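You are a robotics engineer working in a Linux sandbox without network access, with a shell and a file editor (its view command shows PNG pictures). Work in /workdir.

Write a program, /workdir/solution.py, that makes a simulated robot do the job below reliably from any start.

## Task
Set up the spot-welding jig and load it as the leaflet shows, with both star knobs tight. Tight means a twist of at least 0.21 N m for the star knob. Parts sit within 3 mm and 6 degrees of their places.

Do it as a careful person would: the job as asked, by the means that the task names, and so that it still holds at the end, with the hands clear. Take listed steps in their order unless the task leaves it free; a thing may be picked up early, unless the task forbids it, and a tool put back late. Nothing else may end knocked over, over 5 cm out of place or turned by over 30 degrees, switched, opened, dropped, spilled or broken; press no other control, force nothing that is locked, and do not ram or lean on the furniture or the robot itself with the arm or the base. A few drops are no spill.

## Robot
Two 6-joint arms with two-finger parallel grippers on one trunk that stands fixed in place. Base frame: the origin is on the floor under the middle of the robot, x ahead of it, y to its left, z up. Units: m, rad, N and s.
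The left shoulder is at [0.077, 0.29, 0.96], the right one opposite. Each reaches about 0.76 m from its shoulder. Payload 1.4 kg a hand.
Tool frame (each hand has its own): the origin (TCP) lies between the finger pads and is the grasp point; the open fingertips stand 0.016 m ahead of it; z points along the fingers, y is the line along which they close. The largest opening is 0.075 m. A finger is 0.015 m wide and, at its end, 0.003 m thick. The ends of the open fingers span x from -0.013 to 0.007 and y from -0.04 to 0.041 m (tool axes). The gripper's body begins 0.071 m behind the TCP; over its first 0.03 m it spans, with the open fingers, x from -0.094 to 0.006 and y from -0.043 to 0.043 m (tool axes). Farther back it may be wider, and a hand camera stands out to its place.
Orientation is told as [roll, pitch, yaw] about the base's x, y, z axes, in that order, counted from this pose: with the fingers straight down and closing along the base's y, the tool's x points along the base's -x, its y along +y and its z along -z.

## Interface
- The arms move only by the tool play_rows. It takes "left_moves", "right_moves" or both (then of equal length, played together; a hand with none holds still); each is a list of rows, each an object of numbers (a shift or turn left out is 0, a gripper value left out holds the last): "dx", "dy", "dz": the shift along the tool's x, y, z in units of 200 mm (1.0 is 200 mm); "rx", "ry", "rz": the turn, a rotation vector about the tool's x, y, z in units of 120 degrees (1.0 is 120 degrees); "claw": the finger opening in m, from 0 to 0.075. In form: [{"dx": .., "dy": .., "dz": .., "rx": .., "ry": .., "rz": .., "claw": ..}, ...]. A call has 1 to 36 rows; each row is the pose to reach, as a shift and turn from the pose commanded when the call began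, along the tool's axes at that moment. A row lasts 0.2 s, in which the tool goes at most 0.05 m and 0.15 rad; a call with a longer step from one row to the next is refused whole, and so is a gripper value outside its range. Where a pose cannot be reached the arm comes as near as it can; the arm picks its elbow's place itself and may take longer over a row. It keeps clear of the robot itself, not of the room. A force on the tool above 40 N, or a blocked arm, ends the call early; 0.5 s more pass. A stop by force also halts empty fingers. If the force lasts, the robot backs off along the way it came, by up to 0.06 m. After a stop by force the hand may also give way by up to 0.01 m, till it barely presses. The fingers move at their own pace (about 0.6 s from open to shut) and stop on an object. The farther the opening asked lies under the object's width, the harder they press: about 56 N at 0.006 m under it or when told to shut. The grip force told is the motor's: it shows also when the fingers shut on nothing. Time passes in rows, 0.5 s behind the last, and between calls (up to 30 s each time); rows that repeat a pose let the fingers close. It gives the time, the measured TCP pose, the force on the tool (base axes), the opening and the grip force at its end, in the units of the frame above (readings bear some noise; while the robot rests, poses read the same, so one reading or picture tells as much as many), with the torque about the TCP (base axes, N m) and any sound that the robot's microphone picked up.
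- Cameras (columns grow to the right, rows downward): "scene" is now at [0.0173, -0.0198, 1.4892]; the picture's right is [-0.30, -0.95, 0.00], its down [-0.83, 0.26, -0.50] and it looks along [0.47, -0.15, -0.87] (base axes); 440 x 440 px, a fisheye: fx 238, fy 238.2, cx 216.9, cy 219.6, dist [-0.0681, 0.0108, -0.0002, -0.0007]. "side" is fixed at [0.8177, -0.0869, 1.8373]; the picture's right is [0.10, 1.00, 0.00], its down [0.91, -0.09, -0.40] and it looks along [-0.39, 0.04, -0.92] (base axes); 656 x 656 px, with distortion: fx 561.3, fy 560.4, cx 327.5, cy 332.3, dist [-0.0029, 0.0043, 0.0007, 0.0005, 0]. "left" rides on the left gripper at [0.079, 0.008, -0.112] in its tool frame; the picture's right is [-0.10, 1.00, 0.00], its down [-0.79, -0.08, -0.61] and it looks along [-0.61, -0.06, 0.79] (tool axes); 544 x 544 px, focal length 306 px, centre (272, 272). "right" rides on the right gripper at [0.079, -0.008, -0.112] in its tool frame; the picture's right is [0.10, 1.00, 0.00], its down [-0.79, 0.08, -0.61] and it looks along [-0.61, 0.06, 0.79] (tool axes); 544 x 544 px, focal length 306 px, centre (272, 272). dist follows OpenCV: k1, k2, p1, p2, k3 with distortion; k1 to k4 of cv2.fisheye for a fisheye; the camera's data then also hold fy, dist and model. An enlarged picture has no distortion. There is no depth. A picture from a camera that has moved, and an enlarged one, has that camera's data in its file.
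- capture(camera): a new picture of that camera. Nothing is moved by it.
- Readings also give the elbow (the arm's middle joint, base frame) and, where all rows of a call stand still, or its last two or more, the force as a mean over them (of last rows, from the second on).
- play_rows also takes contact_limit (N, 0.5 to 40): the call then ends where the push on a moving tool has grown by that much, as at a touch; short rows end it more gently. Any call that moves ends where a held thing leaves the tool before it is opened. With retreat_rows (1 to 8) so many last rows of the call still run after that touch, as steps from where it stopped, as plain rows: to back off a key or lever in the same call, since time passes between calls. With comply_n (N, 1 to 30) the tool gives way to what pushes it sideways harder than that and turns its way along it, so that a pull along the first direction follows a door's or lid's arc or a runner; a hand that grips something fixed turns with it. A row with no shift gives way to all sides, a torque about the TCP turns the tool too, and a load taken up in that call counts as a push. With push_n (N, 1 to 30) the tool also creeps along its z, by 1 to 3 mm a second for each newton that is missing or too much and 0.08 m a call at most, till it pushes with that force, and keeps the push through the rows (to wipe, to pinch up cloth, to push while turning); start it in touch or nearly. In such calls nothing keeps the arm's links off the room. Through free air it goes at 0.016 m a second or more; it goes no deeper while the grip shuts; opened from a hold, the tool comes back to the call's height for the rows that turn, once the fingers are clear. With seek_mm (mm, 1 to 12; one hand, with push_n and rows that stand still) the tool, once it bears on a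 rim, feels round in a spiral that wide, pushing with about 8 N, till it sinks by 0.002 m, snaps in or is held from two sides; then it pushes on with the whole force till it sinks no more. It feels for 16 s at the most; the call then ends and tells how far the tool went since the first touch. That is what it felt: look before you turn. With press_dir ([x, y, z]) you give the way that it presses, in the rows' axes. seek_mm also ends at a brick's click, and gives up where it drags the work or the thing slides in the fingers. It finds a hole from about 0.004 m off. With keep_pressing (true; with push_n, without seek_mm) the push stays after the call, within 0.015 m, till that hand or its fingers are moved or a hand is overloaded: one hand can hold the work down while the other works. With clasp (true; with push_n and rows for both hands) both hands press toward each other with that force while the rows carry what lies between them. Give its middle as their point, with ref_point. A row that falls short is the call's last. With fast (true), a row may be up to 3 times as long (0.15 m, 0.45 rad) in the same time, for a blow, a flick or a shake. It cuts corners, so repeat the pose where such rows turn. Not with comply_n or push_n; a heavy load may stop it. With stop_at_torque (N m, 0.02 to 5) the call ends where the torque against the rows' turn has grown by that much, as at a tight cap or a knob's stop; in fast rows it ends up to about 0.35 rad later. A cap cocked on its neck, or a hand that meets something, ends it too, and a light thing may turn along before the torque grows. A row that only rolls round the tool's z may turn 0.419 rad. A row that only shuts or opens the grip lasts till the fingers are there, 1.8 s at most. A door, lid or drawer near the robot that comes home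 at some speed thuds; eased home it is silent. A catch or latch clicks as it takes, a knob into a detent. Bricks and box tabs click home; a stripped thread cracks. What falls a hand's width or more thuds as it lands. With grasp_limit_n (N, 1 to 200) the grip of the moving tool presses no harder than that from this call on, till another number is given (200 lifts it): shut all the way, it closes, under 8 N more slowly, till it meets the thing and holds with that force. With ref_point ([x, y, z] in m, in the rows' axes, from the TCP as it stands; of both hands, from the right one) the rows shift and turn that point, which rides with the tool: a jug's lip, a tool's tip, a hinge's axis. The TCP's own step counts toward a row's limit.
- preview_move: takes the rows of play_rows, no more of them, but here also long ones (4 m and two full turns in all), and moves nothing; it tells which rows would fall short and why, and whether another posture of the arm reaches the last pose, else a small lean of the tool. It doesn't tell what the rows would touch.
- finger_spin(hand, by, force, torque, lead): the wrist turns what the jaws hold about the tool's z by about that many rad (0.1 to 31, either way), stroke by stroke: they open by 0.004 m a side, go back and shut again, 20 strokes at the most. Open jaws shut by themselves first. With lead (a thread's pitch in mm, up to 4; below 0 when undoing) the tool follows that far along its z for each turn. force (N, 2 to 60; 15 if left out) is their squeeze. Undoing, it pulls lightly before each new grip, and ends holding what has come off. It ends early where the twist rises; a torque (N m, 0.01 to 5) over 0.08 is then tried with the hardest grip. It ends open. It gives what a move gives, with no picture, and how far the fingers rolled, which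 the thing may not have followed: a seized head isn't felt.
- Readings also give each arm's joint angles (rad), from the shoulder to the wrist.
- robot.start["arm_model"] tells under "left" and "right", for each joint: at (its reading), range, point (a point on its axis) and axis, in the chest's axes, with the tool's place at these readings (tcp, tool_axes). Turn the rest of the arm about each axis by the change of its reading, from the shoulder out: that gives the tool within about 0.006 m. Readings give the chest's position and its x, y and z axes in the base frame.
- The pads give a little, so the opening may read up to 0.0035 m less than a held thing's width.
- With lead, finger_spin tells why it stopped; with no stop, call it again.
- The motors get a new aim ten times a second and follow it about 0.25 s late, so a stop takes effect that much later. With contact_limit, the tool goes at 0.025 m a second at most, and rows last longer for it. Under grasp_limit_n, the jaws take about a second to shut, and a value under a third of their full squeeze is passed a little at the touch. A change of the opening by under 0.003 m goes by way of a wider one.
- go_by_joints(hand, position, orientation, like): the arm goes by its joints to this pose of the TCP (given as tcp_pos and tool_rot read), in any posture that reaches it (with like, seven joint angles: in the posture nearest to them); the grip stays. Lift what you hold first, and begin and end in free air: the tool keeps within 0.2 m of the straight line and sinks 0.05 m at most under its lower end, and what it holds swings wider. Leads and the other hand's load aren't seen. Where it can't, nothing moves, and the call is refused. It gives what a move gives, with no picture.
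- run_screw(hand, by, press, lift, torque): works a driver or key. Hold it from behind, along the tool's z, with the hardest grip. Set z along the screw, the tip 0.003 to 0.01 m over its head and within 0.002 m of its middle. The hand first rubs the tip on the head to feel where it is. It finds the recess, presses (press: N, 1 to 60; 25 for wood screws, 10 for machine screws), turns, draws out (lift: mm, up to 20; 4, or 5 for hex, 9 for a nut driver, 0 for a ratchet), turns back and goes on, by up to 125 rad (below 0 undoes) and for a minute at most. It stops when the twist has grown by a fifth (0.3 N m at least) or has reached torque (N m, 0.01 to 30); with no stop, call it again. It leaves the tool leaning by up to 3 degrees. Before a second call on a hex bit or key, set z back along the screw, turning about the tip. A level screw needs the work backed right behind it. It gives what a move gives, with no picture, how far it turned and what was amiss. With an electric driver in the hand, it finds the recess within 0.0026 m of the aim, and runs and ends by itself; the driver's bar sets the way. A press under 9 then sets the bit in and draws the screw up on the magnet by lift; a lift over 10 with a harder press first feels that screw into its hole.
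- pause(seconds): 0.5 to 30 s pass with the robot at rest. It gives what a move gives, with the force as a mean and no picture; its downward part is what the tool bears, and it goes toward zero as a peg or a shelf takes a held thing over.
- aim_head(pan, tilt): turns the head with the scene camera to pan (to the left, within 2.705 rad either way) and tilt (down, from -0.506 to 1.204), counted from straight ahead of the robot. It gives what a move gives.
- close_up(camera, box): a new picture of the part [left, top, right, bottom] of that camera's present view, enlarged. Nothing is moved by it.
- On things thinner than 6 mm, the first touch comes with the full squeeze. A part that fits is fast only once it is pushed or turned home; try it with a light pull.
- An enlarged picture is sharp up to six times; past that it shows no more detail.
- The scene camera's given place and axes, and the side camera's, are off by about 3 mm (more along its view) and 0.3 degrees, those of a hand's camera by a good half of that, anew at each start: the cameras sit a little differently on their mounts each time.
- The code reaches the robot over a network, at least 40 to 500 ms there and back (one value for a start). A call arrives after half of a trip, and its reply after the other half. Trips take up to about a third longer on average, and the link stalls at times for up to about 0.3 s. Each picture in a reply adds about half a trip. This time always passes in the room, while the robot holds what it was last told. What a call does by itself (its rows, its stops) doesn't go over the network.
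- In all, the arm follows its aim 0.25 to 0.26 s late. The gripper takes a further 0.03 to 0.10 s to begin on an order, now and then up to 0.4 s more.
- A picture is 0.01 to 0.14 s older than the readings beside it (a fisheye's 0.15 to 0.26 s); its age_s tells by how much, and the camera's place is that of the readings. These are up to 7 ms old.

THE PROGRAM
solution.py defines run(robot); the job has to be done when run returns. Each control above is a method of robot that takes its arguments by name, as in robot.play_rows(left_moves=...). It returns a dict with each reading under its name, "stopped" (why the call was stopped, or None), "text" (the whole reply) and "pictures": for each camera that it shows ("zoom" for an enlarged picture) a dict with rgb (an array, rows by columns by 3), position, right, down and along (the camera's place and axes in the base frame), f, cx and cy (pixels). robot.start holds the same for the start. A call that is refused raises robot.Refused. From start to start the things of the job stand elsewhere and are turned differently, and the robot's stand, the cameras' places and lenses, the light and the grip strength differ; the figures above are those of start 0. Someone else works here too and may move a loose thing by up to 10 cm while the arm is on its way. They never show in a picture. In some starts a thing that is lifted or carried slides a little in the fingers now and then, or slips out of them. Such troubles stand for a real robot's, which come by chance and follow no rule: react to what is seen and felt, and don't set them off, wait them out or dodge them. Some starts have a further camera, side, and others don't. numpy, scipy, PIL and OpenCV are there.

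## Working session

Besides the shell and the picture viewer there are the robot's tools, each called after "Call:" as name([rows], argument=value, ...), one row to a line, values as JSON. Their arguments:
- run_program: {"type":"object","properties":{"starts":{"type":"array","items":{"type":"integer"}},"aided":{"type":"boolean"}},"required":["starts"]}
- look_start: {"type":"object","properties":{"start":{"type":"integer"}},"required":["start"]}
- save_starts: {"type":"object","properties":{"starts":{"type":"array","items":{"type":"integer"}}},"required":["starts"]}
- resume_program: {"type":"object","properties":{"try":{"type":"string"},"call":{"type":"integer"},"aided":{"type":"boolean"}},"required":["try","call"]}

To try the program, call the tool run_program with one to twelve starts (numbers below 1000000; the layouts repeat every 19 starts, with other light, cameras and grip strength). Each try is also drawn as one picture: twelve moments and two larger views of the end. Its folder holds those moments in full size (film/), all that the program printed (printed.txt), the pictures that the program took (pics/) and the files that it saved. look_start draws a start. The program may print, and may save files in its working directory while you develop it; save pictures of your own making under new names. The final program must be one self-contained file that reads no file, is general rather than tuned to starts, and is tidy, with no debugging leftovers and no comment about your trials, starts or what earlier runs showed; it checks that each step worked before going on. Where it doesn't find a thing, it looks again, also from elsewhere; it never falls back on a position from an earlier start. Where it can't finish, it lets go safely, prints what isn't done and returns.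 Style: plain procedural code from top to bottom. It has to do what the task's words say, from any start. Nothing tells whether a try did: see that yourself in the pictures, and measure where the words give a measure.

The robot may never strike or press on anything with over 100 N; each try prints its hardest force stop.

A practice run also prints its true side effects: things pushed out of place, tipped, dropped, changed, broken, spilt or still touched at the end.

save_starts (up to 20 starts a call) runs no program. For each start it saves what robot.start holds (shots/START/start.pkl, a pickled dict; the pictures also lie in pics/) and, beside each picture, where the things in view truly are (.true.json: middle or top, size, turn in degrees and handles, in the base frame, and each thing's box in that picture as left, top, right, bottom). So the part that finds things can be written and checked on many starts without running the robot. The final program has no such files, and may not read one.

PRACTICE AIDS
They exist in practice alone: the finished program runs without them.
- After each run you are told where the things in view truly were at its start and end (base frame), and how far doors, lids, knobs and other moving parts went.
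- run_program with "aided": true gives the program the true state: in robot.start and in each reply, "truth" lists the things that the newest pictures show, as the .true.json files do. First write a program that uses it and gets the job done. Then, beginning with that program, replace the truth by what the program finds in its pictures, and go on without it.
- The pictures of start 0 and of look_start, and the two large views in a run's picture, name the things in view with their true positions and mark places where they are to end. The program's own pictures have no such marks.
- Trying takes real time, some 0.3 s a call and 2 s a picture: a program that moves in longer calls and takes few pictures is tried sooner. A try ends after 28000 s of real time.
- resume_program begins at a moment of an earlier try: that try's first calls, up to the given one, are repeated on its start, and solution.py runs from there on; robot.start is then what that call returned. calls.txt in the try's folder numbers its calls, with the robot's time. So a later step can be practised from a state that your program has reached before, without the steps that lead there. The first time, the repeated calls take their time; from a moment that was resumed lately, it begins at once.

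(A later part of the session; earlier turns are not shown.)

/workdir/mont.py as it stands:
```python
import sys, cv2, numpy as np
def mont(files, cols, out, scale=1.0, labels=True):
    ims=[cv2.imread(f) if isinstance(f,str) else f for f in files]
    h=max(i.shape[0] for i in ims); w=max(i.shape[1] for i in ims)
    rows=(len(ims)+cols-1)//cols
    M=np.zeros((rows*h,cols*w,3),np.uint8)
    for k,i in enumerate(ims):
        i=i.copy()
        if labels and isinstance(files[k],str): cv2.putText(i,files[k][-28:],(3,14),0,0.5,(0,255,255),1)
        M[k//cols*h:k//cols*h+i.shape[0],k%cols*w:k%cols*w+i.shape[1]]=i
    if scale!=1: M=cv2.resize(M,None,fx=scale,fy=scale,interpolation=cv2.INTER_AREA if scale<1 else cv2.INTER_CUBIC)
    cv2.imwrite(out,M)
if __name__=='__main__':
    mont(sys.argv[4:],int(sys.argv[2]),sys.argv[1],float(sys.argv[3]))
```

```bash
cd /workdir && cat src/p6_plan.py dev/debug.py dev/inject.py dev/show.sh dev/sm.sh
```

```text
# ---------------------------------------------------------------- planning grasps and hops

HOVER = 45 * MM
FINGER_ROOM = 6.5 * MM
LOBE = 60 * DEG
KNOB_SEAT = 41.2 * MM
KNOB_TRAVEL = 7.8 * MM
PITCHES = (-30, -20, -10, 0, 10, 20, 27, 34, 40, 44, 47, 50, 53, 56, 60)


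def finger_skin(gap):
    points = []
    for z in (16.5, 12, 7, 1, -6, -14, -23, -33, -45, -58):
        far = min(-3 - 0.72 * (16.5 - z), -7.5)
        ys = gap / MM / 2 + np.array([0, 3.5 + max(0, 6 - z) / 3])
        points.append(patch(np.linspace(far, 7.5, int((7.5 - far) / 8) + 2), np.r_[ys, -ys], z))
    return np.vstack(points) * MM


def body_skin(arm, gap):
    half = max(45, gap / MM / 2 + 28)
    rail = patch(np.linspace(-94, 8, 6), np.linspace(-half, half, 6), (-69, -95))
    motor = drum(-44, 0, [(38, -125), (38, -160), (45, -200), (45, -240)], 10)
    camera = apply(arm.mount, patch((-23, -8, 8, 23), (-11, 11), (-37, -20, -3)) * MM)
    return np.vstack([rail * MM, patch(-90, (-30, 0, 30), -52) * MM, motor * MM, camera])


def with_things(heights, items):
    heights = heights.copy()
    for sh, T in items:
        for hull, faces in zip(sh.hulls, placed(sh.solids, T)):
            area = tuple(slice(max(i.min() - 1, 0), min(i.max() + 2, n)) for i, n in zip(cell(apply(T, hull)), MAP_SIZE))
            xy = np.mgrid[area].transpose(1, 2, 0) * CELL + MAP_CORNER
            up = np.where(np.abs(faces[:, 2]) < 1e-3, 1e-3, faces[:, 2])
            z = (MM - faces[:, 3] - xy @ faces[:, :2].T) / up
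            top, bottom = z[..., up > 0].min(-1), z[..., up < 0].max(-1)
            heights[area] = np.maximum(heights[area], (top > bottom) * (top - MM - job.table))
    return heights


def map_heights(parts, target=None, strange=True):
    """The heights over the table of the jig, these parts, strange things and the robot, widened by several margins.

    The part that is to be gripped counts for all margins but 0.
    """
    around = with_things(job.strange * np.float32(strange), things(parts))
    heights = with_things(around, [(target.shape, target.T)] if target else [])
    heights[:72, 350:650] = heights[:80, 410:590] = 2 * TALL
    for arm in job.arms:
        cv2.circle(heights, [int(i) for i in cell(arm.base)[::-1]], 45, 2 * TALL, -1)
    job.heights = {0: around, **{margin: cv2.dilate(heights, disc(margin / 2)) for margin in (2, 6, 10, 20)}}


def clearance(poses, points, margin):
    """For each pose, the least height of these points over what lies within the margin."""
    world = apply(poses.astype(np.float32), points.astype(np.float32))
    return (world[..., 2] - job.heights[margin][cell(world)]).min(-1) - job.table


def tip_depth(pitch):
    return (16.5 * np.cos(pitch) + 7.5 * abs(np.sin(pitch))) * MM


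def make_grasp(G, width, cost, odd=False):
    """G is the tool's pose on the part. An odd grasp serves only to get the part to a better place."""
    return Record(G=G, width=width * MM, cost=cost, odd=odd, slants=[])


def usual_grasps(kind):
    """Ways to hold a part that rests as it should, each with ways to come at it aslant.

    A part that is taken aslant tips over to the pads as they close.
    """
    if kind in POSTS:
        spots = [(28, a) for a in PITCHES + (-120, -110, -90, -70, -60, -34, 70, 90, 110, 120)] + [(35, a) for a in PITCHES[-6:]]
        return [make_grasp(tool_pose(Z * z * MM, 0, a * DEG) @ frame(-Z * 9 * MM), 25, (-70 < a < -5) + (z > 30) / 2)
                for z, a in spots]
    faces = {"knob": [(0, 31, 4, 18, 20), (0, 31, 7, 18, 0), (0, 31, 10, 18, 0)],
             "strap": [(0, 26, 2.5, 12, 14)], "panel": [(0, 26, 4, 19.3, 0)],
             "channel": [(0, 35, 3, 21.6, 20), (16.9, 1.2, 7, 21.6, 42), (-16.9, 1.2, 7, 21.6, 42)]}[kind]
    along = {"knob": (0, -3), "strap": (-12, 12, -30, 30), "panel": (0, -25, 25), "channel": (0, -25, 25, -48, 48)}[kind]
    grasps, pad = [], patch(np.linspace(-6, 7, 6), 0, np.arange(-8, 17)) * MM
    for x, (y, width, floor, top, most) in [(x, face) for x in along for face in faces]:
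        for pitch, flip in [(a * DEG, flip) for a in PITCHES for flip in (0, np.pi)[:1 + (kind == "strap")]]:
            G = tool_pose((0, y * MM, floor * MM + tip_depth(pitch)), flip, pitch)
            touch = apply(G, pad)
            touch = touch[(touch[:, 2] < top * MM) & (touch[:, 2] > 7 * MM * (kind == "knob"))]
            G = frame(X * (x * MM - touch[:, 0].mean())) @ G
            cost = (abs(x) / 2 + floor - 4) if kind == "knob" else ((width < 5) + (x / 40) ** 2) / 2
            grasps.append(make_grasp(G, width, cost, odd=kind == "knob" and floor > 4))
            grasps[-1].slants = [(turn(Z, a * DEG) @ G, 35 * MM, 3) for a in (-20, 20) if kind == "knob"]
            for a, side in [(a, side) for a in np.linspace(0, most, 4)[1:] * DEG for side in (-1, 1) if most]:
                low = 2 + 10 * np.sin(a)
                span = width * np.cos(a) + (top - low) * np.sin(a)
                tips = (0, y + side * (span * np.cos(a) - width) / 2, low + span * np.sin(a) / 2)
                tip = frame(np.array(tips) * MM) @ turn(X, side * a) @ frame(np.array((0, -y, -floor)) * MM)
                bite = top - low - span * np.sin(a)
                grasps[-1].slants.append((tip @ G, span * MM, 0.7 + a / (15 * DEG) + (7 / bite) ** 2 * (width > 5)))
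    return grasps


def odd_grasps(kind):
    """Ways to hold a part from all round, closing along its y or its z."""
    length = 56 if kind == "gold" else 42
    sections = {"knob": [(0, 12.6, 0, 31), (0, 9, 0, 31), (0, 9, 90, 18)],
                "strap": [(x, 6, *side) for x in (0, -26, 26) for side in ((0, 26), (90, 12))],
                "channel": [(x, 11, *side) for x in (0, -40, 40) for side in ((0, 35), (90, 21.6))],
                "panel": [(x, 11, 0, 26) for x in (0, -40, 40)]}.get(
        kind, [(0, 28, 0, 25), (0, 20, 0, 25), (0, 36, 0, 25), (0, 6, 0, 16), (0, length / 2, 90, length)])
    return [make_grasp(frame(np.array((x, 0, z)) * MM) @ turn(X, side * DEG) @ turn(Y, a * DEG) @ turn(Z, flip)
                       @ frame(-Z * depth * MM), width, 2 + abs(x) / 40 + depth / 10 + (width < 17), odd=True)
            for x, z, side, width in sections for a in range(0, 360, 20) for flip in (0, np.pi) for depth in (7, 13)]


def pose_costs(arm, poses, gap, spare=0.0, headroom=5 * MM):
    """How awkward each of these tool poses is; infinite where it is out of reach or touches something."""
    cost = np.full(len(poses), np.inf)
    ok = np.flatnonzero(poses[:, 2, 2] < -0.45)
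    if len(ok) == 0:
        return cost
    slack = np.minimum(*(joints_for(arm, lifted(poses[ok], h))[1] for h in (0, headroom)))
    ok, slack = ok[slack > 0.02 + spare], slack[slack > 0.02 + spare]
    if len(ok) == 0:
        return cost
    fingers, body = finger_skin(gap), body_skin(arm, gap)
    for points, margin, least in ((body, 10, 4 * MM), (fingers, 2, 0.5 * MM), (finger_skin(gap - 2 * FINGER_ROOM), 0, 0.5 * MM)):
        free = clearance(poses[ok], points, margin) > least + spare / 10 * (margin > 2)
        ok, slack = ok[free], slack[free]
    cost[ok] = ((np.arccos(-poses[ok, 2, 2].clip(-1, 1)) / (35 * DEG)) ** 2 + 0.12 / slack.clip(0.02)
                + 1.5 * (clearance(poses[ok], fingers, 6) < 0.5 * MM) + (clearance(poses[ok], body, 20) < 12 * MM))
    for name, T in job.failures:
        miss = np.abs(poses[ok] - T)
        cost[ok] += 3 * (name == arm.name) * (miss[:, :3, 3].max(1) < 0.025) * (miss[:, :3, :3].max((1, 2)) < 0.3)
    return cost


# A part is held for a purpose: to "pick" it up, "stage" it on the table, "tip" it over, "seat" it or "screw" it.

def likenesses(part, purpose):
    """The turns about its own axis that make no odds to a part."""
    turns = 24 if part.kind in POSTS or (part.kind, purpose) == ("knob", "seat") else part.shape.turns
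    return turn(Z, np.arange(turns) * 2 * np.pi / turns)


def holding_costs(arm, kind, poses, G, gap, purpose, spare):
    """The costs for a tool that holds a part at these poses. On the jig, it has to come straight down,
    and to be free to turn a knob by a lobe."""
    cost = pose_costs(arm, poses @ G, gap, spare, 30 * MM if purpose == "seat" else 5 * MM)
    for a in (0, -LOBE / 2, -LOBE) if kind == "knob" and purpose in ("seat", "screw") else ():
        ok = np.isfinite(cost)
        low = frame(np.outer(job.plate[2, 3] + KNOB_SEAT - poses[ok, 2, 3], Z)) @ poses[ok]
        cost[ok] = np.maximum(cost[ok], pose_costs(arm, low @ turn(Z, a) @ G, gap, spare, 15 * MM))
    return cost


def holds(part, places, ways, purpose):
    """For each place of the part and each way to hold it (an arm and a grasp): the least cost, and how to have it."""
    poses = places[:, None] @ likenesses(part, purpose)
    costs, choices, spare = [], [], {"stage": 0.06, "screw": -0.015}.get(purpose, 0)
    for arm, grasp in ways:
        options = [(grasp.G, grasp.width, 0)] + grasp.slants * (purpose == "pick")
        lean = np.abs(poses[..., 2, :3] @ grasp.G[:3, 1])
        most = {"pick": 0.7 if grasp.odd else 0.13, "stage": 0.13, "tip": 0.3 if part.kind in POSTS else 0.9}
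        able = lean < most.get(purpose, 0 if grasp.odd else 0.13)
        cost = np.full((len(options),) + able.shape, np.inf)
        for i, (G, span, extra) in enumerate(options):
            cost[i][able] = holding_costs(arm, part.kind, poses[able], G, span + 2 * FINGER_ROOM, purpose, spare)
            cost[i] += extra + grasp.cost + 3 * lean ** 2
        cost = cost.transpose(1, 0, 2).reshape(len(places), -1)
        costs.append(cost.min(1))
        choices.append((arm, grasp, options, cost.argmin(1)))
    return Record(poses=poses, costs=np.array(costs).T, choices=choices, purpose=purpose)


def chosen(table, place, way):
    arm, grasp, options, best = table.choices[way]
    option, likeness = divmod(best[place], table.poses.shape[1])
    G, span, _ = options[option]
    return Record(arm=arm, grasp=grasp, T=table.poses[place, likeness], G=G, gap=span + 2 * FINGER_ROOM, purpose=table.purpose)


def free_places(part, rests, most, margin=0.018):
    """Poses in which the part could be set down on free table, spread over the arms' reach."""
    sh = part.shape
    room = cv2.distanceTransform(job.top & (job.heights[2] == 0), cv2.DIST_L2, 3) * CELL
    grid = patch(np.arange(0.25, 0.6, 0.015), np.arange(-0.6, 0.61, 0.015), job.table)
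    grid = grid[(room[cell(grid)] > np.ptp(sh.corners[:, :2], axis=0).min() / 2 + margin)
                & (np.min([norm(grid[:, :2] - arm.base[:2]) for arm in job.arms], 0) < 0.52)]
    merit = np.minimum(room[cell(grid)], 0.05 + margin) - 0.1 * norm(grid - job.plate[:3, 3])
    places = []
    for _ in range(min(most, len(grid))):
        spot = grid[merit.argmax()]
        merit[norm(grid - spot) < 0.05] -= 1
        for rest in rests:
            turns = sh.turns if rest[2, 2] > 0.99 else 1
            for yaw in np.arange(0, 359 / turns, 30) * DEG if turns else [0]:
                T = resting(sh, rest, *spot[:2], yaw, job.table)
                if room[cell(apply(T, np.vstack([sh.skin, sh.corners])))].min() > margin:
                    places.append(T)
    return np.array(places).reshape(-1, 4, 4)


def calibrated():
    return [arm for arm in job.arms if len(arm.sightings) >= 3]


def ways_to_hold(grasps):
    return [(arm, grasp) for arm in calibrated() for grasp in grasps]


def plan_hop(part, goals, effort):
    """The first hop of the cheapest way for the part to one of the goals, or None.

    With more effort it may go by way of the table (1), and be taken by an odd grasp or be tipped over (2).
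    """
    map_heights(others_than(part), part)
    ways = ways_to_hold(USUAL_GRASPS[part.kind])
    if effort == 2:
        odd = ways_to_hold(ODD_GRASPS[part.kind])
        costs = holds(part, part.T[None], odd, "pick").costs[0]
        ways += [odd[i] for i in np.argsort(costs)[:80] if costs[i] < np.inf]
    start = holds(part, part.T[None], ways, "pick")
    if np.isinf(start.costs).all():
        return None
    map_heights(others_than(part))
    tables = [(holds(part, goals, ways, "seat"), np.zeros(len(goals)))]
    places = free_places(part, RESTS[part.kind][:1 if part.T[2, 2] > 0.9 else None], 24) if effort else []
    if len(places):
        stage = holds(part, places, ways, "stage")
        onward, ahead = tables[0][0].costs.min(0), np.full(len(places), np.inf)
        for _ in range(3):
            ahead = np.minimum(ahead, (stage.costs + onward).min(1) + 3 + 2 * norm(places[:, :3, 3] - job.plate[:3, 3]))
            onward = np.minimum(onward, (stage.costs + ahead[:, None]).min(0))
        tables.append((stage, ahead))
    totals = [start.costs[0] + table.costs + ahead[:, None] for table, ahead in tables]
    if effort == 2 and min(total.min() for total in totals) == np.inf:
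        places = lifted(free_places(part, turn(X, np.array([15, 30, 50, 70, 90, 110, 125]) * DEG), 4, 0.035), 5 * MM)
        places = np.vstack([places] + [places @ turn(Z, np.pi)] * (part.kind == "strap"))
        if len(places):
            tables.append((holds(part, places, ways, "tip"), 10 + 12 * np.arccos(places[:, 2, 2])))
            totals.append(start.costs[0] + tables[-1][0].costs + tables[-1][1][:, None])
    best = int(np.argmin([total.min() for total in totals]))
    place, way = np.unravel_index(totals[best].argmin(), totals[best].shape)
    if np.isinf(totals[best].min()):
        return None
    return Record(part=part, pick=chosen(start, 0, way), put=chosen(tables[best][0], place, way), cost=totals[best].min())


USUAL_GRASPS = {kind: usual_grasps(kind) for kind in COUNTS if kind != "holder"}
ODD_GRASPS = {kind: odd_grasps(kind) for kind in USUAL_GRASPS}




import os as _os, time as _tm, pickle as _pk, traceback as _tb
np.set_printoptions(precision=2,suppress=True,linewidth=200)
_D=Record(n=0,pics=0,t0=_tm.time(),depth=0,k=0,fit=None,fits=[],calls=[])
_os.makedirs('dbg',exist_ok=True)
def _log(*a):
    with open('log.txt','a') as f: f.write('%4d %5.0f '%(_D.n,job.reply.get('time',0))+' '*_D.depth+' '.join(str(x) for x in a)+'\n')
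def _mm(d): return (d*np.r_[[1000]*3,[57.3]*3][:len(d)]).round(1)
def _draw(view,items,tag,hidden=()):
    img=view.rgb[:,:,::-1].astype(np.uint8).copy(); sc=2 if view.size[0]<600 else 1
    img=cv2.resize(img,None,fx=sc,fy=sc,interpolation=cv2.INTER_CUBIC)
    for sh,T in items:
        e=outline(sh,T,view,hidden)
        for p in ((project(view,apply(T,e[:,:3]))+.5)*sc-.5 if len(e) else ()): cv2.circle(img,(int(p[0]*16),int(p[1]*16)),10,(0,255,0),-1,cv2.LINE_AA,4)
    _D.k+=1; cv2.imwrite('dbg/%04d_%03d_%s.jpg'%(_D.n,_D.k,tag),img,[cv2.IMWRITE_JPEG_QUALITY,80])
def _wrap(name,after=None,before=None,nest=True):
    if name not in globals(): return
    f=globals()[name]
    def g(*a,**k):
        if before: before(*a,**k)
        _D.depth+=nest
        try: r=f(*a,**k)
        finally: _D.depth-=nest
        if after: after(r,*a,**k)
        return r
    globals()[name]=g
def _call(r,name,**k):
    _D.n+=1
    if name in('go_by_joints',) or 'push_n' in k: _log('NOTE',name,[l for l in r['text'].split('\n') if not l.startswith(('left_','right_','chest','head','time','left joints','right joints'))])
    if r.get('stopped'): _log('STOP',name,r['stopped'])
    tx=r.get('text',''); extra=[l for l in tx.split('\n') if any(w in l.lower() for w in('sound','heard','thud','click','crack','short','slip'))]
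    if extra: _log('TEXT',' | '.join(extra)[:300])
    _D.calls.append((_D.n,name,k,{a:b for a,b in r.items() if a!='pictures'},{c:{a:b for a,b in p.items() if a!='rgb'} for c,p in r.get('pictures',{}).items()}))
_wrap('call',_call,nest=False)
def _pl(r,arm,j,claw=None,**k):
    if 'stop_at_torque' in k: _log('stroke',r,_mm(offset(reading(arm),forward(arm,j[-1]))),'z %.1f'%((where(arm)[2,3]-job.plate[2,3])*1000),[(t['centre'],t['yaw']) for t in job.reply.get('truth',[]) if 'knob' in t['name'] and norm(t['centre']-where(arm)[:3,3])<.04],'F',job.reply[arm.name+'_force'],'M',job.reply[arm.name+'_wrist_torque'],'gap %.1f'%(finger_gap(arm)*1000))
_wrap('play',_pl,nest=False)
def _ref(r,items,T,views,pivot,sigma,start=None,hidden=(),**k): _D.fit=r; _D.fits=_D.fits[-20:]+[r]; _D.items=items; _D.hidden=hidden
_wrap('refine',_ref,nest=False)
def _fs(): return 'share %.2f n %d'%(_D.fit.share,_D.fit.count)
def _sj(r,arm,view,load=()):
    P=frame(view.tool[:3,3]); _log('jig',arm.name,None if r is None else _mm(offset(r@inv(job.plate)@P,P)),_fs())
    _draw(view,[(sh,_D.fit.T@p) for sh,p in _D.items],'jig',_D.hidden)
_wrap('sight_jig',_sj)
def _hv(r,arm): _D.hv=r
_wrap('hand_view',_hv,nest=False)
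def _sh(T): return 'share %.2f n %d'%next(((f.share,f.count) for f in _D.fits[::-1] if f.T is T),(_D.fit.share,_D.fit.count))
def _bf(r,*a): _D.best=r
_wrap('best_fit',_bf,nest=False)
def _la(r,arm,part,T):
    _log('look',part.kind,None if r is None else _mm(offset(r,T)),_sh(r),'slack %.2f'%joints_for(arm,where(arm))[1]); _draw(_D.hv,[(part.shape,_D.fit.T if r is None else r)],'look',_D.hidden)
_wrap('look_at',_la)
def _ih(r,part,view,held,*a):
    _log('inhand',None if r is None else _mm(offset(r,held)),_sh(_D.best)); _draw(view,[(part.shape,_D.fit.T if r is None else _D.best)],'hand')
_wrap('in_hand',_ih)
_wrap('settle',lambda r,arm,T,*a:_log('settle',_mm(offset(where(arm),T)),'sag',(arm.sag*1000).round()))
_wrap('start_thread',lambda r,arm,T,G:_log('NOTE thread',r,_mm(offset(where(arm),T@turn(Z,-LOBE)@G)),'F',job.reply[arm.name+'_force']))
_wrap('set_down',lambda r,arm,k,T,h,d,press:r or _log('NOTE missed',k,press))
_wrap('regrip',lambda r,arm,axis,G,a,b:_log('regrip',_mm(offset(where(arm),axis@turn(Z,b)@G)),'sag',(arm.sag*1000).round()))
_wrap('press_home',lambda r,arm,T,*a:_log('home',_mm(offset(where(arm),T)),'F',job.reply[arm.name+'_force']))
_wrap('set_fingers',lambda r,arm,g,*a:_log('fingers',round(g*1000),'->',round(finger_gap(arm)*1000,1),job.reply[arm.name+'_finger_force']))
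def _desc(c):
    T=c.T@c.G; return '%s %s yaw%d p%d s%d'%(c.arm.name,T[:3,3].round(3),round(np.arctan2(-T[0,1],T[1,1])/DEG),round(np.arctan2(-T[2,0],-T[2,2])/DEG),round(np.arcsin(T[2,1])/DEG))
def _co(hop,*a):
    _log('HOP',hop.part.kind,_desc(hop.pick),'->',_desc(hop.put),hop.put.purpose,'odd'*hop.pick.grasp.odd,'cost %.1f'%hop.cost,'w %.0f'%(hop.pick.grasp.width*1000),'real %.0f'%(_tm.time()-_D.t0))
_wrap('carry_out',lambda r,hop,*a:_log('RESULT',hop.part.seated or hop.put.purpose!='seat' and 'staged','tight'*int(hop.part.tight)),_co)
def _ov(r): _D.view=r; r.n=_D.n
_wrap('overview',_ov)
def _sv(r):
    _log('survey lack',lacking(),' '.join('%s%s%.2f'%(q.kind[:3],'?' if not q.sure else '_' if q.T[2,2]<.5 else ':',q.rating) for q in job.parts if not q.seated and (q.rating<.75 or not q.sure)))
    _draw(_D.view,things(job.parts),'survey')
    st={k:v for k,v in vars(job).items() if k not in('robot','reply','heights','top','strange','parts','arms','view','colours','whole','held','handled')}
    st['whole_n']={k:v.n for k,v in job.whole.items()}; st['view_n']=job.view.n
    st['parts']=[{k:v for k,v in vars(q).items() if k!='shape'} for q in job.parts]; st['arms']=[dict(vars(a)) for a in job.arms]
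    st['top']=np.packbits(job.top); st['strange']=cv2.imencode('.png',(job.strange*500).astype(np.uint8))[1]
    _pk.dump(st,open('dbg/state_%04d.pkl'%_D.n,'wb'))
_wrap('survey',_sv)
_wrap('rise',lambda r,arm,h:job.held and _log('rise',r,'sag',(arm.sag*1000).round()))
_wrap('screw_down',lambda r,*a:_log('NOTE screwed',r[2],'z %.1f'%(r[1]*1000)))
_wrap('tighten',None,lambda *a:_log('HOP tighten'))
_wrap('set_aside',None,lambda *a:_log('NOTE set aside'))
def _vfa(r,*a): _D.close=r
_wrap('view_from_above',_vfa)
def _id(r,kind,pixel,g):
    best=next((f for f in _D.fits[::-1] if r is not None and norm(f.T[:2,3]-r[:2,3])<1e-9),_D.fit)
    _log('NOTE identify',kind,pixel.round(),None if r is None else (centre_of(SHAPES[kind],r).round(3),'up',r[2,:3].round(2)),'share %.2f n %d'%(best.share,best.count))
    if _D.close: _draw(_D.close,[(SHAPES[kind],best.T)],'ident')
_wrap('identify',_id)
_wrap('follow',lambda r,p:p.seated and _D.fit.share<.8 and _D.fit.count>40 and _log('audit',p.kind,_fs(),_mm(offset(_D.fit.T,p.T))[:3]))
_wrap('advance',lambda r,st:r or _log('NOTE idle',st.kind))
_run=run
def run(robot):
    try: _run(robot)
    except Exception: _log(_tb.format_exc()); raise
    finally: _log('END real %.0f'%(_tm.time()-_D.t0)); _pk.dump(_D.calls,open('calls.pkl','wb'))

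# dev only: drops parts on the way, and goes on with later steps when one is given up
_R=np.random.default_rng(int(_tm.time()*1000)%2**32); _dropped=set(); _play=play; _travel=travel
DROP={'gold':.3,'copper':.5,'black':.5,'panel':.7,'channel':.7,'strap':.6,'knob':.8}
def travel(arm,T,load=(),claw=None):
    global play
    part=job.held
    if part is None or id(part) in _dropped or getattr(part,'fresh',None) is False or not len(load): return _travel(arm,T,load,claw)
    _dropped.add(id(part)); _keep.append(part)
    if _R.random()>DROP[part.kind] or _count.get(part.kind,0)>=2: return _travel(arm,T,load,claw)
    _count[part.kind]=_count.get(part.kind,0)+1
    def cut(arm,joints,claw=None,**k):
        n=int(_R.integers(1,max(len(joints)-3,2))); _play(arm,joints[:n]); _log('NOTE DROP',part.kind,where(arm)[:3,3].round(3))
        _play(arm,joints[n:n+4],min(finger_gap(arm)+.02,.075)); job.held=None; return False
    play=cut
    try: return _travel(arm,T,load,claw)
    finally: play=_play
_keep=[]; _count={}
_work=work
def work(steps):
    for st in steps:
        _work([st]); _log('NOTE STEP',st.kind,finished(st))
        if not finished(st):
            if st.kind in('panel','strap'): return
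            for q in job.parts:
                if q.kind==st.kind: q.sure=True
#!/bin/bash
# show.sh RUN START FROM TO
awk -v a=$3 -v b=$4 '$1>=a && $1<=b' /workdir/runs/$(printf %03d $1)_start$2/log.txt | grep -v "go_by_joints\|stroke True" | sed -e 's/; the commanded pose is now the measured one//; s/  */ /g; s/ real [0-9]*$//; s/play_rows stopped //; s/^ *\([0-9]*\) [0-9]*/\1/' | cut -c1-${5:-130}
#!/bin/bash
# summary of a run's log: hops and anomalies
for s in "${@:2}"; do echo "== $s"; grep -E "HOP|STOP|TEXT|None share|False|END|Error|NOTE" runs/$(printf %03d $1)_start$s/log.txt | grep -v "stroke" | sed -e 's/; the commanded pose is now the measured one//; s/  */ /g; s/left/L/g; s/right/R/g; s/ s0//g; s/ real [0-9]*$//; s/play_rows stopped //' | cut -c1-150; done
```

```bash
cd /workdir && bash dev/sm.sh 20 40 | grep -v "go_by_joints\|NOTE play_rows" | awk '/strap/{f=1} f' | cut -c1-140 | head -70
```

```text
 737 1817 HOP strap L [0.3 0.08 0.76] yaw-82 p0 -> L [0.46 0.32 0.81] yaw-90 p0 seat cost 1.9 w 26
 747 1849 NOTE DROP strap [0.37 0.15 0.85]
 748 1850 TEXT heard: thud, thud
 751 1856 RESULT False 
 773 1866 HOP strap L [0.32 0.27 0.76] yaw-84 p0 -> L [0.46 0.34 0.81] yaw90 p0 seat cost 2.0 w 26
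 797 1933 NOTE idle strap
 804 1952 NOTE identify strap [567. 199.] (array([0.46, 0.33, 0.8 ]), 'up', array([-0.01, -0.07, 1. ])) share 0.98 n 323
 808 1952 HOP strap L [0.46 0.29 0.81] yaw89 p33 s5 -> L [0.46 0.1 0.81] yaw-90 p34 seat cost 9.0 w 26
 816 1981 NOTE set aside
 817 1984 STOP in row 7 (L hand): the held thing L the tool
 820 1989 RESULT False 
 829 2015 NOTE identify strap [568. 198.] (array([0.46, 0.33, 0.8 ]), 'up', array([-0. , 0.01, 1. ])) share 0.99 n 333
 833 2015 HOP strap L [0.46 0.32 0.81] yaw89 p10 s-4 -> L [0.46 0.08 0.81] yaw-90 p10 seat cost 4.4 w 26
 855 2071 NOTE STEP strap True
 855 2071 HOP knob L [0.51 0.67 0.76] yaw31 p44 -> L [0.46 0.06 0.83] yaw0 p44 seat cost 3.6 w 31
 862 2098 NOTE DROP knob [0.56 0.22 0.85]
 866 2105 RESULT False 
 877 2137 NOTE identify knob [682. 146.] (array([0.56, 0.21, 0.76]), 'up', array([-0.43, 0.1 , 0.9 ])) share 0.90 n 252
 881 2137 HOP knob L [0.56 0.21 0.77] yaw10 p15 s6 -> L [0.46 0.06 0.83] yaw0 p40 seat cost 3.9 w 31
 890 2169 NOTE DROP knob [0.51 0.07 0.86]
 894 2176 RESULT False 
 905 2211 NOTE identify knob [828. 173.] None share 0.61 n 306
 914 2237 NOTE identify knob [828. 173.] (array([0.52, 0.03, 0.78]), 'up', array([ 0.13, 0.97, -0.19])) share 0.73 n 297
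 918 2237 HOP knob L [0.52 0.03 0.8 ] yaw-90 p8 s11 -> L [ 0.34 -0.05 0.77] yaw30 p0 s-40 tip odd cost 32.3 w 18
 931 2278 HOP knob L [0.52 0.03 0.79] yaw-90 p28 s11 -> L [ 0.34 -0.05 0.77] yaw-30 p20 s-40 tip odd cost 32.7 w 18
 944 2318 HOP knob R [0.52 0.02 0.79] yaw92 p32 s-11 -> R [ 0.34 -0.07 0.77] yaw-30 p-20 s40 tip odd cost 33.2 w 18
 947 2336 look knob None share 0.31 n 190 slack 0.17
 949 2338 look knob None share 0.34 n 143 slack 0.17
 951 2341 look knob None share 0.55 n 146 slack 0.18
 953 2344 look knob None share 0.30 n 145 slack 0.17
 968 2388 NOTE identify knob [829. 164.] (array([0.53, 0.03, 0.76]), 'up', array([0.1 , 0.88, 0.46])) share 0.73 n 256
 972 2388 HOP knob L [0.61 0.49 0.77] yaw-24 p40 s7 -> L [0.46 0.06 0.83] yaw0 p40 seat cost 4.7 w 31
 987 2432 NOTE thread True [ 0.8 2. 2.8 -0.4 -0.1 1.5] F [3.3, -3.2, -12.7]
 997 2449 HOP tighten
1054 2661 STOP in row 19 (L hand): the torque grew by the amount asked
1059 2669 STOP in row 3 (L hand): the torque grew by the amount asked
1059 2669 NOTE screwed True z 0.3
1070 2687 NOTE idle knob
1079 2714 NOTE identify knob [827. 168.] None share 0.68 n 329
1083 2714 NOTE idle knob
1092 2741 NOTE identify knob [827. 168.] (array([0.52, 0.03, 0.77]), 'up', array([0.14, 0.88, 0.46])) share 0.71 n 303
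1096 2741 HOP knob L [0.53 0.04 0.79] yaw35 p-11 s-19 -> L [0.31 0.14 0.77] yaw-90 p50 stage odd cost 24.9 w 31
1099 2761 look knob None share 0.54 n 141 slack 0.06
1101 2764 look knob None share 0.61 n 142 slack 0.06
1117 2807 NOTE identify knob [827. 168.] None share 0.55 n 306
1121 2807 HOP knob L [0.53 0.04 0.79] yaw36 p-14 s-19 -> L [0.31 0.2 0.77] yaw-90 p47 stage odd cost 29.4 w 31
1124 2827 look knob None share 0.46 n 142 slack 0.06
1126 2830 look knob None share 0.57 n 142 slack 0.06
1128 2833 look knob None share 0.58 n 142 slack 0.05
1130 2836 look knob None share 0.51 n 140 slack 0.06
1145 2879 NOTE identify knob [827. 168.] (array([0.52, 0.03, 0.77]), 'up', array([-0.04, 0.88, 0.47])) share 0.71 n 304
1149 2879 NOTE STEP knob False
1149 2879 END
```

```bash
cd /workdir && cat dev/rr.py dev/t33.py dev/t31.py mkres.py | cut -c1-260
```

```text
import sys,time,pickle,glob,json,os; sys.path.insert(0,'/workdir/dev'); sys.path.insert(0,'/workdir')
from mont import mont
import sol
from sol import *
np.set_printoptions(precision=2,suppress=True,linewidth=170)
class Run:
    def __init__(s,run,start):
        s.dir=glob.glob(f'/workdir/runs/{run:03d}_start{start}')[0]; s.calls=pickle.load(open(s.dir+'/calls.pkl','rb'))
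        files=sorted((f for f in glob.glob(s.dir+'/pics/*.png') if not os.path.basename(f).startswith('000')),key=lambda f:int(os.path.basename(f).split('_')[0]))
        s.file={}; it=iter(files)
        for n,name,k,r,p in s.calls:
            if name in('capture','close_up'): s.file[n]=next(it)
        s.by={c[0]:c for c in s.calls}
    def pic(s,n):
        p=dict(list(s.by[n][4].values())[0]); p['rgb']=cv2.imread(s.file[n])[:,:,::-1].copy(); return p
    def states(s): return sorted(int(f[-8:-4]) for f in glob.glob(s.dir+'/dbg/state_*.pkl'))
    def state(s,n,views=False):
        st=pickle.load(open(s.dir+'/dbg/state_%04d.pkl'%n,'rb')); vars(job).update(st)
        job.parts=[Record(**q,shape=SHAPES[q['kind']]) for q in st['parts']]; job.arms=[Record(**a) for a in st['arms']]
        job.top=np.unpackbits(st['top'])[:500000].reshape(500,1000); job.strange=cv2.imdecode(st['strange'],0).astype(np.float32)/500
        job.reply=[c[3] for c in s.calls if c[0]<=n and 'left_tcp_pos' in c[3]][-1]; vars(job).setdefault('failures',[]); map_heights(job.parts); job.held=job.handled=None
        for q in job.parts: vars(q).setdefault('sure',True); vars(q).setdefault('tight',False)
        if views: job.view=s.overview(n); job.colours=colour_maps(job.view); job.whole={k:s.overview(m) for k,m in st.get('whole_n',{}).items()}; [setattr(v,'spots',np.array([q['T'][:3,3] for q in pickle.load(open(s.dir+'/dbg/state_%04d.pkl'%st['whole_n'][k],'
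    def overview(s,n):
        n=max(c[0] for c in s.calls if c[0]<=n and c[1]=='close_up' and c[2]['camera']=='scene')
        t=[s.pic(i) for i in range(n-3,n+1)]; return make_view(stitched(t),getattr(job,'levelling',np.eye(4))@camera_pose(t[0]))
    def hand(s,n):
        arm=[a for a in job.arms if a.name==s.by[n][2]['camera']][0]; job.reply=[c[3] for c in s.calls if c[0]<=n and 'left_tcp_pos' in c[3]][-1]
        job.robot=Record(capture=lambda camera:{'pictures':{camera:s.pic(n)}}); return arm,hand_view(arm)
def draw(view,items,scale=2,img=None,hidden=(),col=(0,255,0)):
    if img is None: img=cv2.resize(view.rgb[:,:,::-1].astype(np.uint8),None,fx=scale,fy=scale,interpolation=cv2.INTER_CUBIC)
    for sh,T in items:
        e=outline(sh,T,view,hidden)
        if len(e):
            for p in (project(view,apply(T,e[:,:3]))+.5)*scale-.5: cv2.circle(img,(int(p[0]*16),int(p[1]*16)),8,col,-1,cv2.LINE_AA,4)
    return img
def desc(c):
    T=c.T@c.G; return '%s %s yaw%d p%d s%d'%(c.arm.name,T[:3,3].round(3),round(np.arctan2(-T[0,1],T[1,1])/DEG),round(np.arctan2(-T[2,0],-T[2,2])/DEG),round(np.arcsin(T[2,1])/DEG))
def row_pose(row): return nudge(np.array([row[k] for k in ('dx','dy','dz','rx','ry','rz')])*np.r_[[.2]*3,[120*DEG]*3])
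def trace(R,n0,n1,name=None,full=()):
    R.state(n0)
    for n in range(n0+1,n1+1):
        _,nm,k,r,p=R.by[n]
        if 'left_tcp_pos' in r: job.reply=r
        for arm in job.arms:
            rows=k.get(arm.name+'_moves')
            if rows:
                if n in full: print('   ',' '.join(str((true_pose(arm,solve(arm,arm.aim@row_pose(w))[0],arm.errors)[:3,3]*1000).round().astype(int)) for w in rows))
                arm.aim=arm.aim@row_pose(rows[-1])
                print(n,len(rows),'aim',(true_pose(arm,aimed(arm),arm.errors)[:3,3]*1000).round(),'miss',offset(reading(arm),arm.aim)*np.r_[[1000]*3,[57.3]*3],'F',r[arm.name+'_force'],'slack %.2f'%solve(arm,arm.aim)[1],'gap %.1f'%(finger_gap(arm)*1000),[(t['ce
                if r['stopped']: arm.aim=reading(arm)
            if nm=='go_by_joints' and k['hand']==arm.name: arm.aim=frame(k['position'],Rotation.from_euler('xyz',k['orientation']).as_matrix())@DOWN
from rr import *
# when do things that are not in hand move, by the truth?
def moves(run,s):
    R=Run(run,s); last={}; known=[]
    for n,name,k,r,p in R.calls:
        tr=r.get('truth')
        if not tr: continue
        tcps=[np.array(r[a+'_tcp_pos']) for a in('left','right')] if 'left_tcp_pos' in r else []
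        for t in tr:
            c=np.array(t['centre']); same=[q for q in known if q[0]==t['name']]
            if not same or min(norm(q[1]-c) for q in same)>.004:
                d=min([norm(x-c) for x in tcps] or [9])
                if n>12 and d>.06 and c[2]<.775: print(s,n,name,t['name'],c,'tcp dist %.2f'%d)
                known.append((t['name'],c))
for s in sys.argv[2:]: moves(int(sys.argv[1]),int(s))
from rr import *
import sol,re
# replay of every identify: lists the final fits
FITS=[]; _ref=sol.refine
def ref(items,T,views,*a,**k):
    f=_ref(items,T,views,*a,**k)
    if len(views)==2:
        sh=items[0][0]; FITS.append((f,np.mean([match(outline(sh,f.T,v,k['hidden']),f.T[None],v,v.zoom) for v in views]),sh))
    return f
sol.refine=ref
def go(run,s,n,kind):
    R=Run(run,s); st=max(m for m in R.states() if m<n); R.state(st,True)
    steps={k:Record(kind=k,slots=job.plate@np.array(sl),depth=d,tries=0,searches=0) for k,sl,d in STEPS}
    cap=max(c[0] for c in R.calls if c[0]<=n and c[1]=='capture')
    def vfa(spot,size):
        v=R.hand(cap)[1]; v.zoom=2; go.v=v; return v
    sol.view_from_above=vfa; FITS.clear()
    look_for(steps[kind])
    truth=[t for t in R.by[max(c[0] for c in R.calls if c[0]<=n and c[1]=='close_up')][3].get('truth',[])]
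    p=job.parts[-1]; c=centre_of(p.shape,p.T)
    t=min(truth,key=lambda t:norm(t['centre']-c)) if truth else None
    print(run,s,n,kind,'->',p.kind,c.round(3),'up',p.T[2,:3].round(2),'seated',p.seated,'truth',t and t['centre'],'cam %.0f deg'%(np.arccos(unit(go.v.T[:3,3]-c)[2])/DEG),flush=True)
    if VERB:
        for f,m,sh in FITS: print('     ',centre_of(sh,f.T).round(3),f.T[2,:3].round(2),'share %.2f n %d match %.3f'%(f.share,f.count,m))
VERB=len(sys.argv)>1
if len(sys.argv)>1: go(*map(int,sys.argv[1:4]),sys.argv[4])
else:
  for d in sorted(glob.glob('/workdir/runs/01[89]_start*')):
    for l in open(d+'/log.txt'):
        m=re.search(r'identify (\w+)',l)
        if m and not ('start55' in d and 610<int(l.split()[0])): go(int(d.split('/')[-1][:3]),int(d.split('start')[1]),int(l.split()[0]),m.group(1))
# python3 mkres.py RUN START STATE [extra.py]: solution.py that goes on from a saved survey state (dev only)
import sys,base64,pickle,subprocess,json
run,start,n=map(int,sys.argv[1:4]); d=f'/workdir/runs/{run:03d}_start{start}'
st=pickle.load(open(d+'/dbg/state_%04d.pkl'%n,'rb')); calls=pickle.load(open(d+'/calls.pkl','rb'))
st['reply']={k:v for k,v in [c[3] for c in calls if c[0]<=n and 'left_tcp_pos' in c[3]][-1].items() if k!='truth'}
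if 'lens' not in st: st['lens']=json.load(open(d+'/pics/000_scene.json'))
open('/workdir/dev/_res.py','w').write('''
def _restore(robot):
    import base64
    st=_pk.loads(base64.b64decode(%r)); vars(job).update(st); job.robot=robot; _D.n=%d
    job.parts=[Record(**q,shape=SHAPES[q['kind']]) for q in st['parts']]; job.arms=[Record(**a) for a in st['arms']]
    job.top=np.unpackbits(st['top'])[:500000].reshape(500,1000); job.strange=cv2.imdecode(st['strange'],0).astype(np.float32)/500
    vars(job).setdefault('failures',[]); [vars(a).setdefault('astray',False) for a in job.arms]; map_heights(job.parts)
    job.held=job.handled=None; job.whole={}
    for q in job.parts: vars(q).setdefault('sure',True); vars(q).setdefault('tight',False)
    job.view=overview(); survey()
def _run(robot):
    _restore(robot); _main()
def _main(): work([Record(kind=kind, slots=job.plate @ np.array(slots), depth=depth, tries=0, searches=0) for kind, slots, depth in STEPS])
'''%(base64.b64encode(pickle.dumps(st)),n))
subprocess.run(['python3','/workdir/build.py','/workdir/dev/debug.py','/workdir/dev/_res.py']+sys.argv[4:])
```

```bash
cd /workdir && bash dev/show.sh 20 40 735 858 150 | grep -v "settle\|fingers\|rise" | head -60; ls runs/020_start40/dbg | awk -F_ '$1>=740 && $1<=856' | tr '\n' ' '
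```

```text
737 survey lack [] 
737 NOTE STEP channel True
737 HOP strap left [0.3 0.08 0.76] yaw-82 p0 s0 -> left [0.46 0.32 0.81] yaw-90 p0 s0 seat cost 1.9 w 26
740 look strap [ 0.4 -1. -0.1 -0. -0. 0.1] share 0.92 n 162 slack 0.79
746 inhand [-0.3 0. 0.3 -0. -0.2 0.4] share 0.90 n 142
747 NOTE DROP strap [0.37 0.15 0.85]
748 TEXT heard: thud, thud
751 RESULT False 
757 survey lack ['strap'] 
761 survey lack ['strap'] 
765 survey lack ['strap'] 
769 survey lack ['strap'] 
773 survey lack ['strap'] 
773 HOP strap left [0.32 0.27 0.76] yaw-84 p0 s0 -> left [0.46 0.34 0.81] yaw90 p0 s0 seat cost 2.0 w 26
776 look strap [-0.2 -1. -0.2 0. -0. -0. ] share 0.88 n 162 slack 0.67
782 inhand [ 1.7 -0.1 0.3 -0. 0.3 0.4] share 0.88 n 144
786 inhand [ 0.1 0. -0.2 -0. -0.3 -0.1] share 0.85 n 143
786 jig left [ 0. 0.4 -0.2 0.1 -0. 0.1] share 1.00 n 79
788 home [-0.2 0.2 0.3 0. 0.3 -0. ] F [-0.2, -0.4, 0.8]
792 look strap [-0. -1.1 0.3 0. 0.2 -0.2] share 0.94 n 173 slack 0.52
792 RESULT True 
797 survey lack ['strap'] 
797 NOTE idle strap
801 survey lack ['strap'] 
804 NOTE identify strap [567. 199.] (array([0.46, 0.33, 0.8 ]), 'up', array([-0.01, -0.07, 1. ])) share 0.98 n 323
808 survey lack [] 
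808 HOP strap left [0.46 0.29 0.81] yaw89 p33 s5 -> left [0.46 0.1 0.81] yaw-90 p34 s0 seat cost 9.0 w 26
810 look strap [-1.2 1.5 -0.4 0.7 2.5 0.3] share 0.95 n 134 slack 0.29
816 inhand [-4.7 2.4 5.7 4.6 9.8 -6.5] share 0.86 n 118
816 NOTE set aside
817 STOP in row 7 (left hand): the held thing left the tool
820 RESULT False 
826 survey lack [] str?1.20
829 NOTE identify strap [568. 198.] (array([0.46, 0.33, 0.8 ]), 'up', array([-0. , 0.01, 1. ])) share 0.99 n 333
833 survey lack [] 
833 HOP strap left [0.46 0.32 0.81] yaw89 p10 s-4 -> left [0.46 0.08 0.81] yaw-90 p10 s0 seat cost 4.4 w 26
835 look strap [ 0.3 0.4 -0.1 0.1 -0.1 0.1] share 0.98 n 168 slack 0.58
839 inhand [-0.9 -0. 1.5 -0.4 0.2 0. ] share 0.86 n 138
843 inhand [-0.4 -0.1 0.5 -0.3 -0.3 0.1] share 0.89 n 139
843 jig left [ 0.1 -0.8 -0.1 -0.3 -0. -0. ] share 0.98 n 87
845 home [-0.3 0.1 1.1 0.2 0.3 0.3] F [-0.4, 0.5, 3.7]
849 look strap [ 0.1 -0.6 0.8 -0. 0. 0.6] share 0.97 n 150 slack 0.26
849 RESULT True 
855 audit strap share 0.62 n 167 [ 1.7 1.2 -0. ]
855 survey lack [] 
855 NOTE STEP strap True
855 HOP knob left [0.51 0.67 0.76] yaw31 p44 s0 -> left [0.46 0.06 0.83] yaw0 p44 s0 seat cost 3.6 w 31
857 look knob [-0.1 -2.6 0.5 -0. 0. -0.9] share 0.99 n 142 slack 0.45
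0740_169_look.jpg 0746_170_hand.jpg 0757_171_survey.jpg 0761_172_survey.jpg 0765_173_survey.jpg 0769_174_survey.jpg 0773_175_survey.jpg 0776_176_look.jpg 0782_177_hand.jpg 0786_178_hand.jpg 0786_179_jig.jpg 0792_180_look.jpg 0797_181_survey.jpg 0801_182_survey.jpg 0804_183_ident.jpg 0808_184_survey.jpg 0810_185_look.jpg 0816_186_hand.jpg 0826_187_survey.jpg 0829_188_ident.jpg 0833_189_survey.jpg 0835_190_look.jpg 0839_191_hand.jpg 0843_192_hand.jpg 0843_193_jig.jpg 0849_194_look.jpg 0855_195_survey.jpg 
```

```bash
cd /workdir && bash dev/show.sh 20 40 894 975 150 | grep -v "settle\|rise" | head -50; ls runs/020_start40/dbg | awk -F_ '$1>=900 && $1<=970' | tr '\n' ' '; python3 mont.py v/a.png 3 0.5 runs/020_start40/dbg/09{05,14,20,21,22,47,68}*.jpg 2>&1 | tail -1
```

```text
894 RESULT False 
900 survey lack ['knob'] 
905 NOTE identify knob [828. 173.] None share 0.61 n 306
909 survey lack ['knob'] 
914 NOTE identify knob [828. 173.] (array([0.52, 0.03, 0.78]), 'up', array([ 0.13, 0.97, -0.19])) share 0.73 n 297
918 survey lack [] kno_0.69
918 HOP knob left [0.52 0.03 0.8 ] yaw-90 p8 s11 -> left [ 0.34 -0.05 0.77] yaw30 p0 s-40 tip odd cost 32.3 w 18
921 look knob [-1.6 -1.2 -0.2 0.5 1.6 -5. ] share 0.63 n 171 slack 0.11
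924 fingers 31 -> 30.4 0.0
925 RESULT staged 
931 survey lack [] kno_0.57
931 HOP knob left [0.52 0.03 0.79] yaw-90 p28 s11 -> left [ 0.34 -0.05 0.77] yaw-30 p20 s-40 tip odd cost 32.7 w 18
934 look knob [-0.3 0.2 -0.9 -1. 3.6 0.2] share 0.62 n 144 slack 0.33
937 fingers 31 -> 30.4 0.2
938 RESULT staged 
944 survey lack [] kno_0.59
944 HOP knob right [0.52 0.02 0.79] yaw92 p32 s-11 -> right [ 0.34 -0.07 0.77] yaw-30 p-20 s40 tip odd cost 33.2 w 18
947 look knob None share 0.31 n 190 slack 0.17
949 look knob None share 0.34 n 143 slack 0.17
951 look knob None share 0.55 n 146 slack 0.18
953 look knob None share 0.30 n 145 slack 0.17
956 fingers 31 -> 30.9 0.1
957 RESULT staged 
963 survey lack [] kno?0.58
968 NOTE identify knob [829. 164.] (array([0.53, 0.03, 0.76]), 'up', array([0.1 , 0.88, 0.46])) share 0.73 n 256
972 survey lack [] kno_0.68
972 HOP knob left [0.61 0.49 0.77] yaw-24 p40 s7 -> left [0.46 0.06 0.83] yaw0 p40 s0 seat cost 4.7 w 31
975 look knob [ 0.5 -1.5 0.9 -0. -0. -0.7] share 0.90 n 142 slack 0.28
0900_203_survey.jpg 0905_204_ident.jpg 0909_205_survey.jpg 0914_206_ident.jpg 0918_207_survey.jpg 0921_208_look.jpg 0931_209_survey.jpg 0934_210_look.jpg 0944_211_survey.jpg 0947_212_look.jpg 0949_213_look.jpg 0951_214_look.jpg 0953_215_look.jpg 0963_216_survey.jpg 0968_217_ident.jpg AttributeError: 'NoneType' object has no attribute 'shape'
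```

```bash
cd /workdir && cat mont.py; python3 mont.py v/a.png 3 0.5 runs/020_start40/dbg/09{05,14,21,34,47,68}*.jpg
```

```text
import sys, cv2, numpy as np
def mont(files, cols, out, scale=1.0, labels=True):
    ims=[cv2.imread(f) if isinstance(f,str) else f for f in files]
    h=max(i.shape[0] for i in ims); w=max(i.shape[1] for i in ims)
    rows=(len(ims)+cols-1)//cols
    M=np.zeros((rows*h,cols*w,3),np.uint8)
    for k,i in enumerate(ims):
        i=i.copy()
        if labels and isinstance(files[k],str): cv2.putText(i,files[k][-28:],(3,14),0,0.5,(0,255,255),1)
        M[k//cols*h:k//cols*h+i.shape[0],k%cols*w:k%cols*w+i.shape[1]]=i
    if scale!=1: M=cv2.resize(M,None,fx=scale,fy=scale,interpolation=cv2.INTER_AREA if scale<1 else cv2.INTER_CUBIC)
    cv2.imwrite(out,M)
if __name__=='__main__':
    mont(sys.argv[4:],int(sys.argv[2]),sys.argv[1],float(sys.argv[3]))
```

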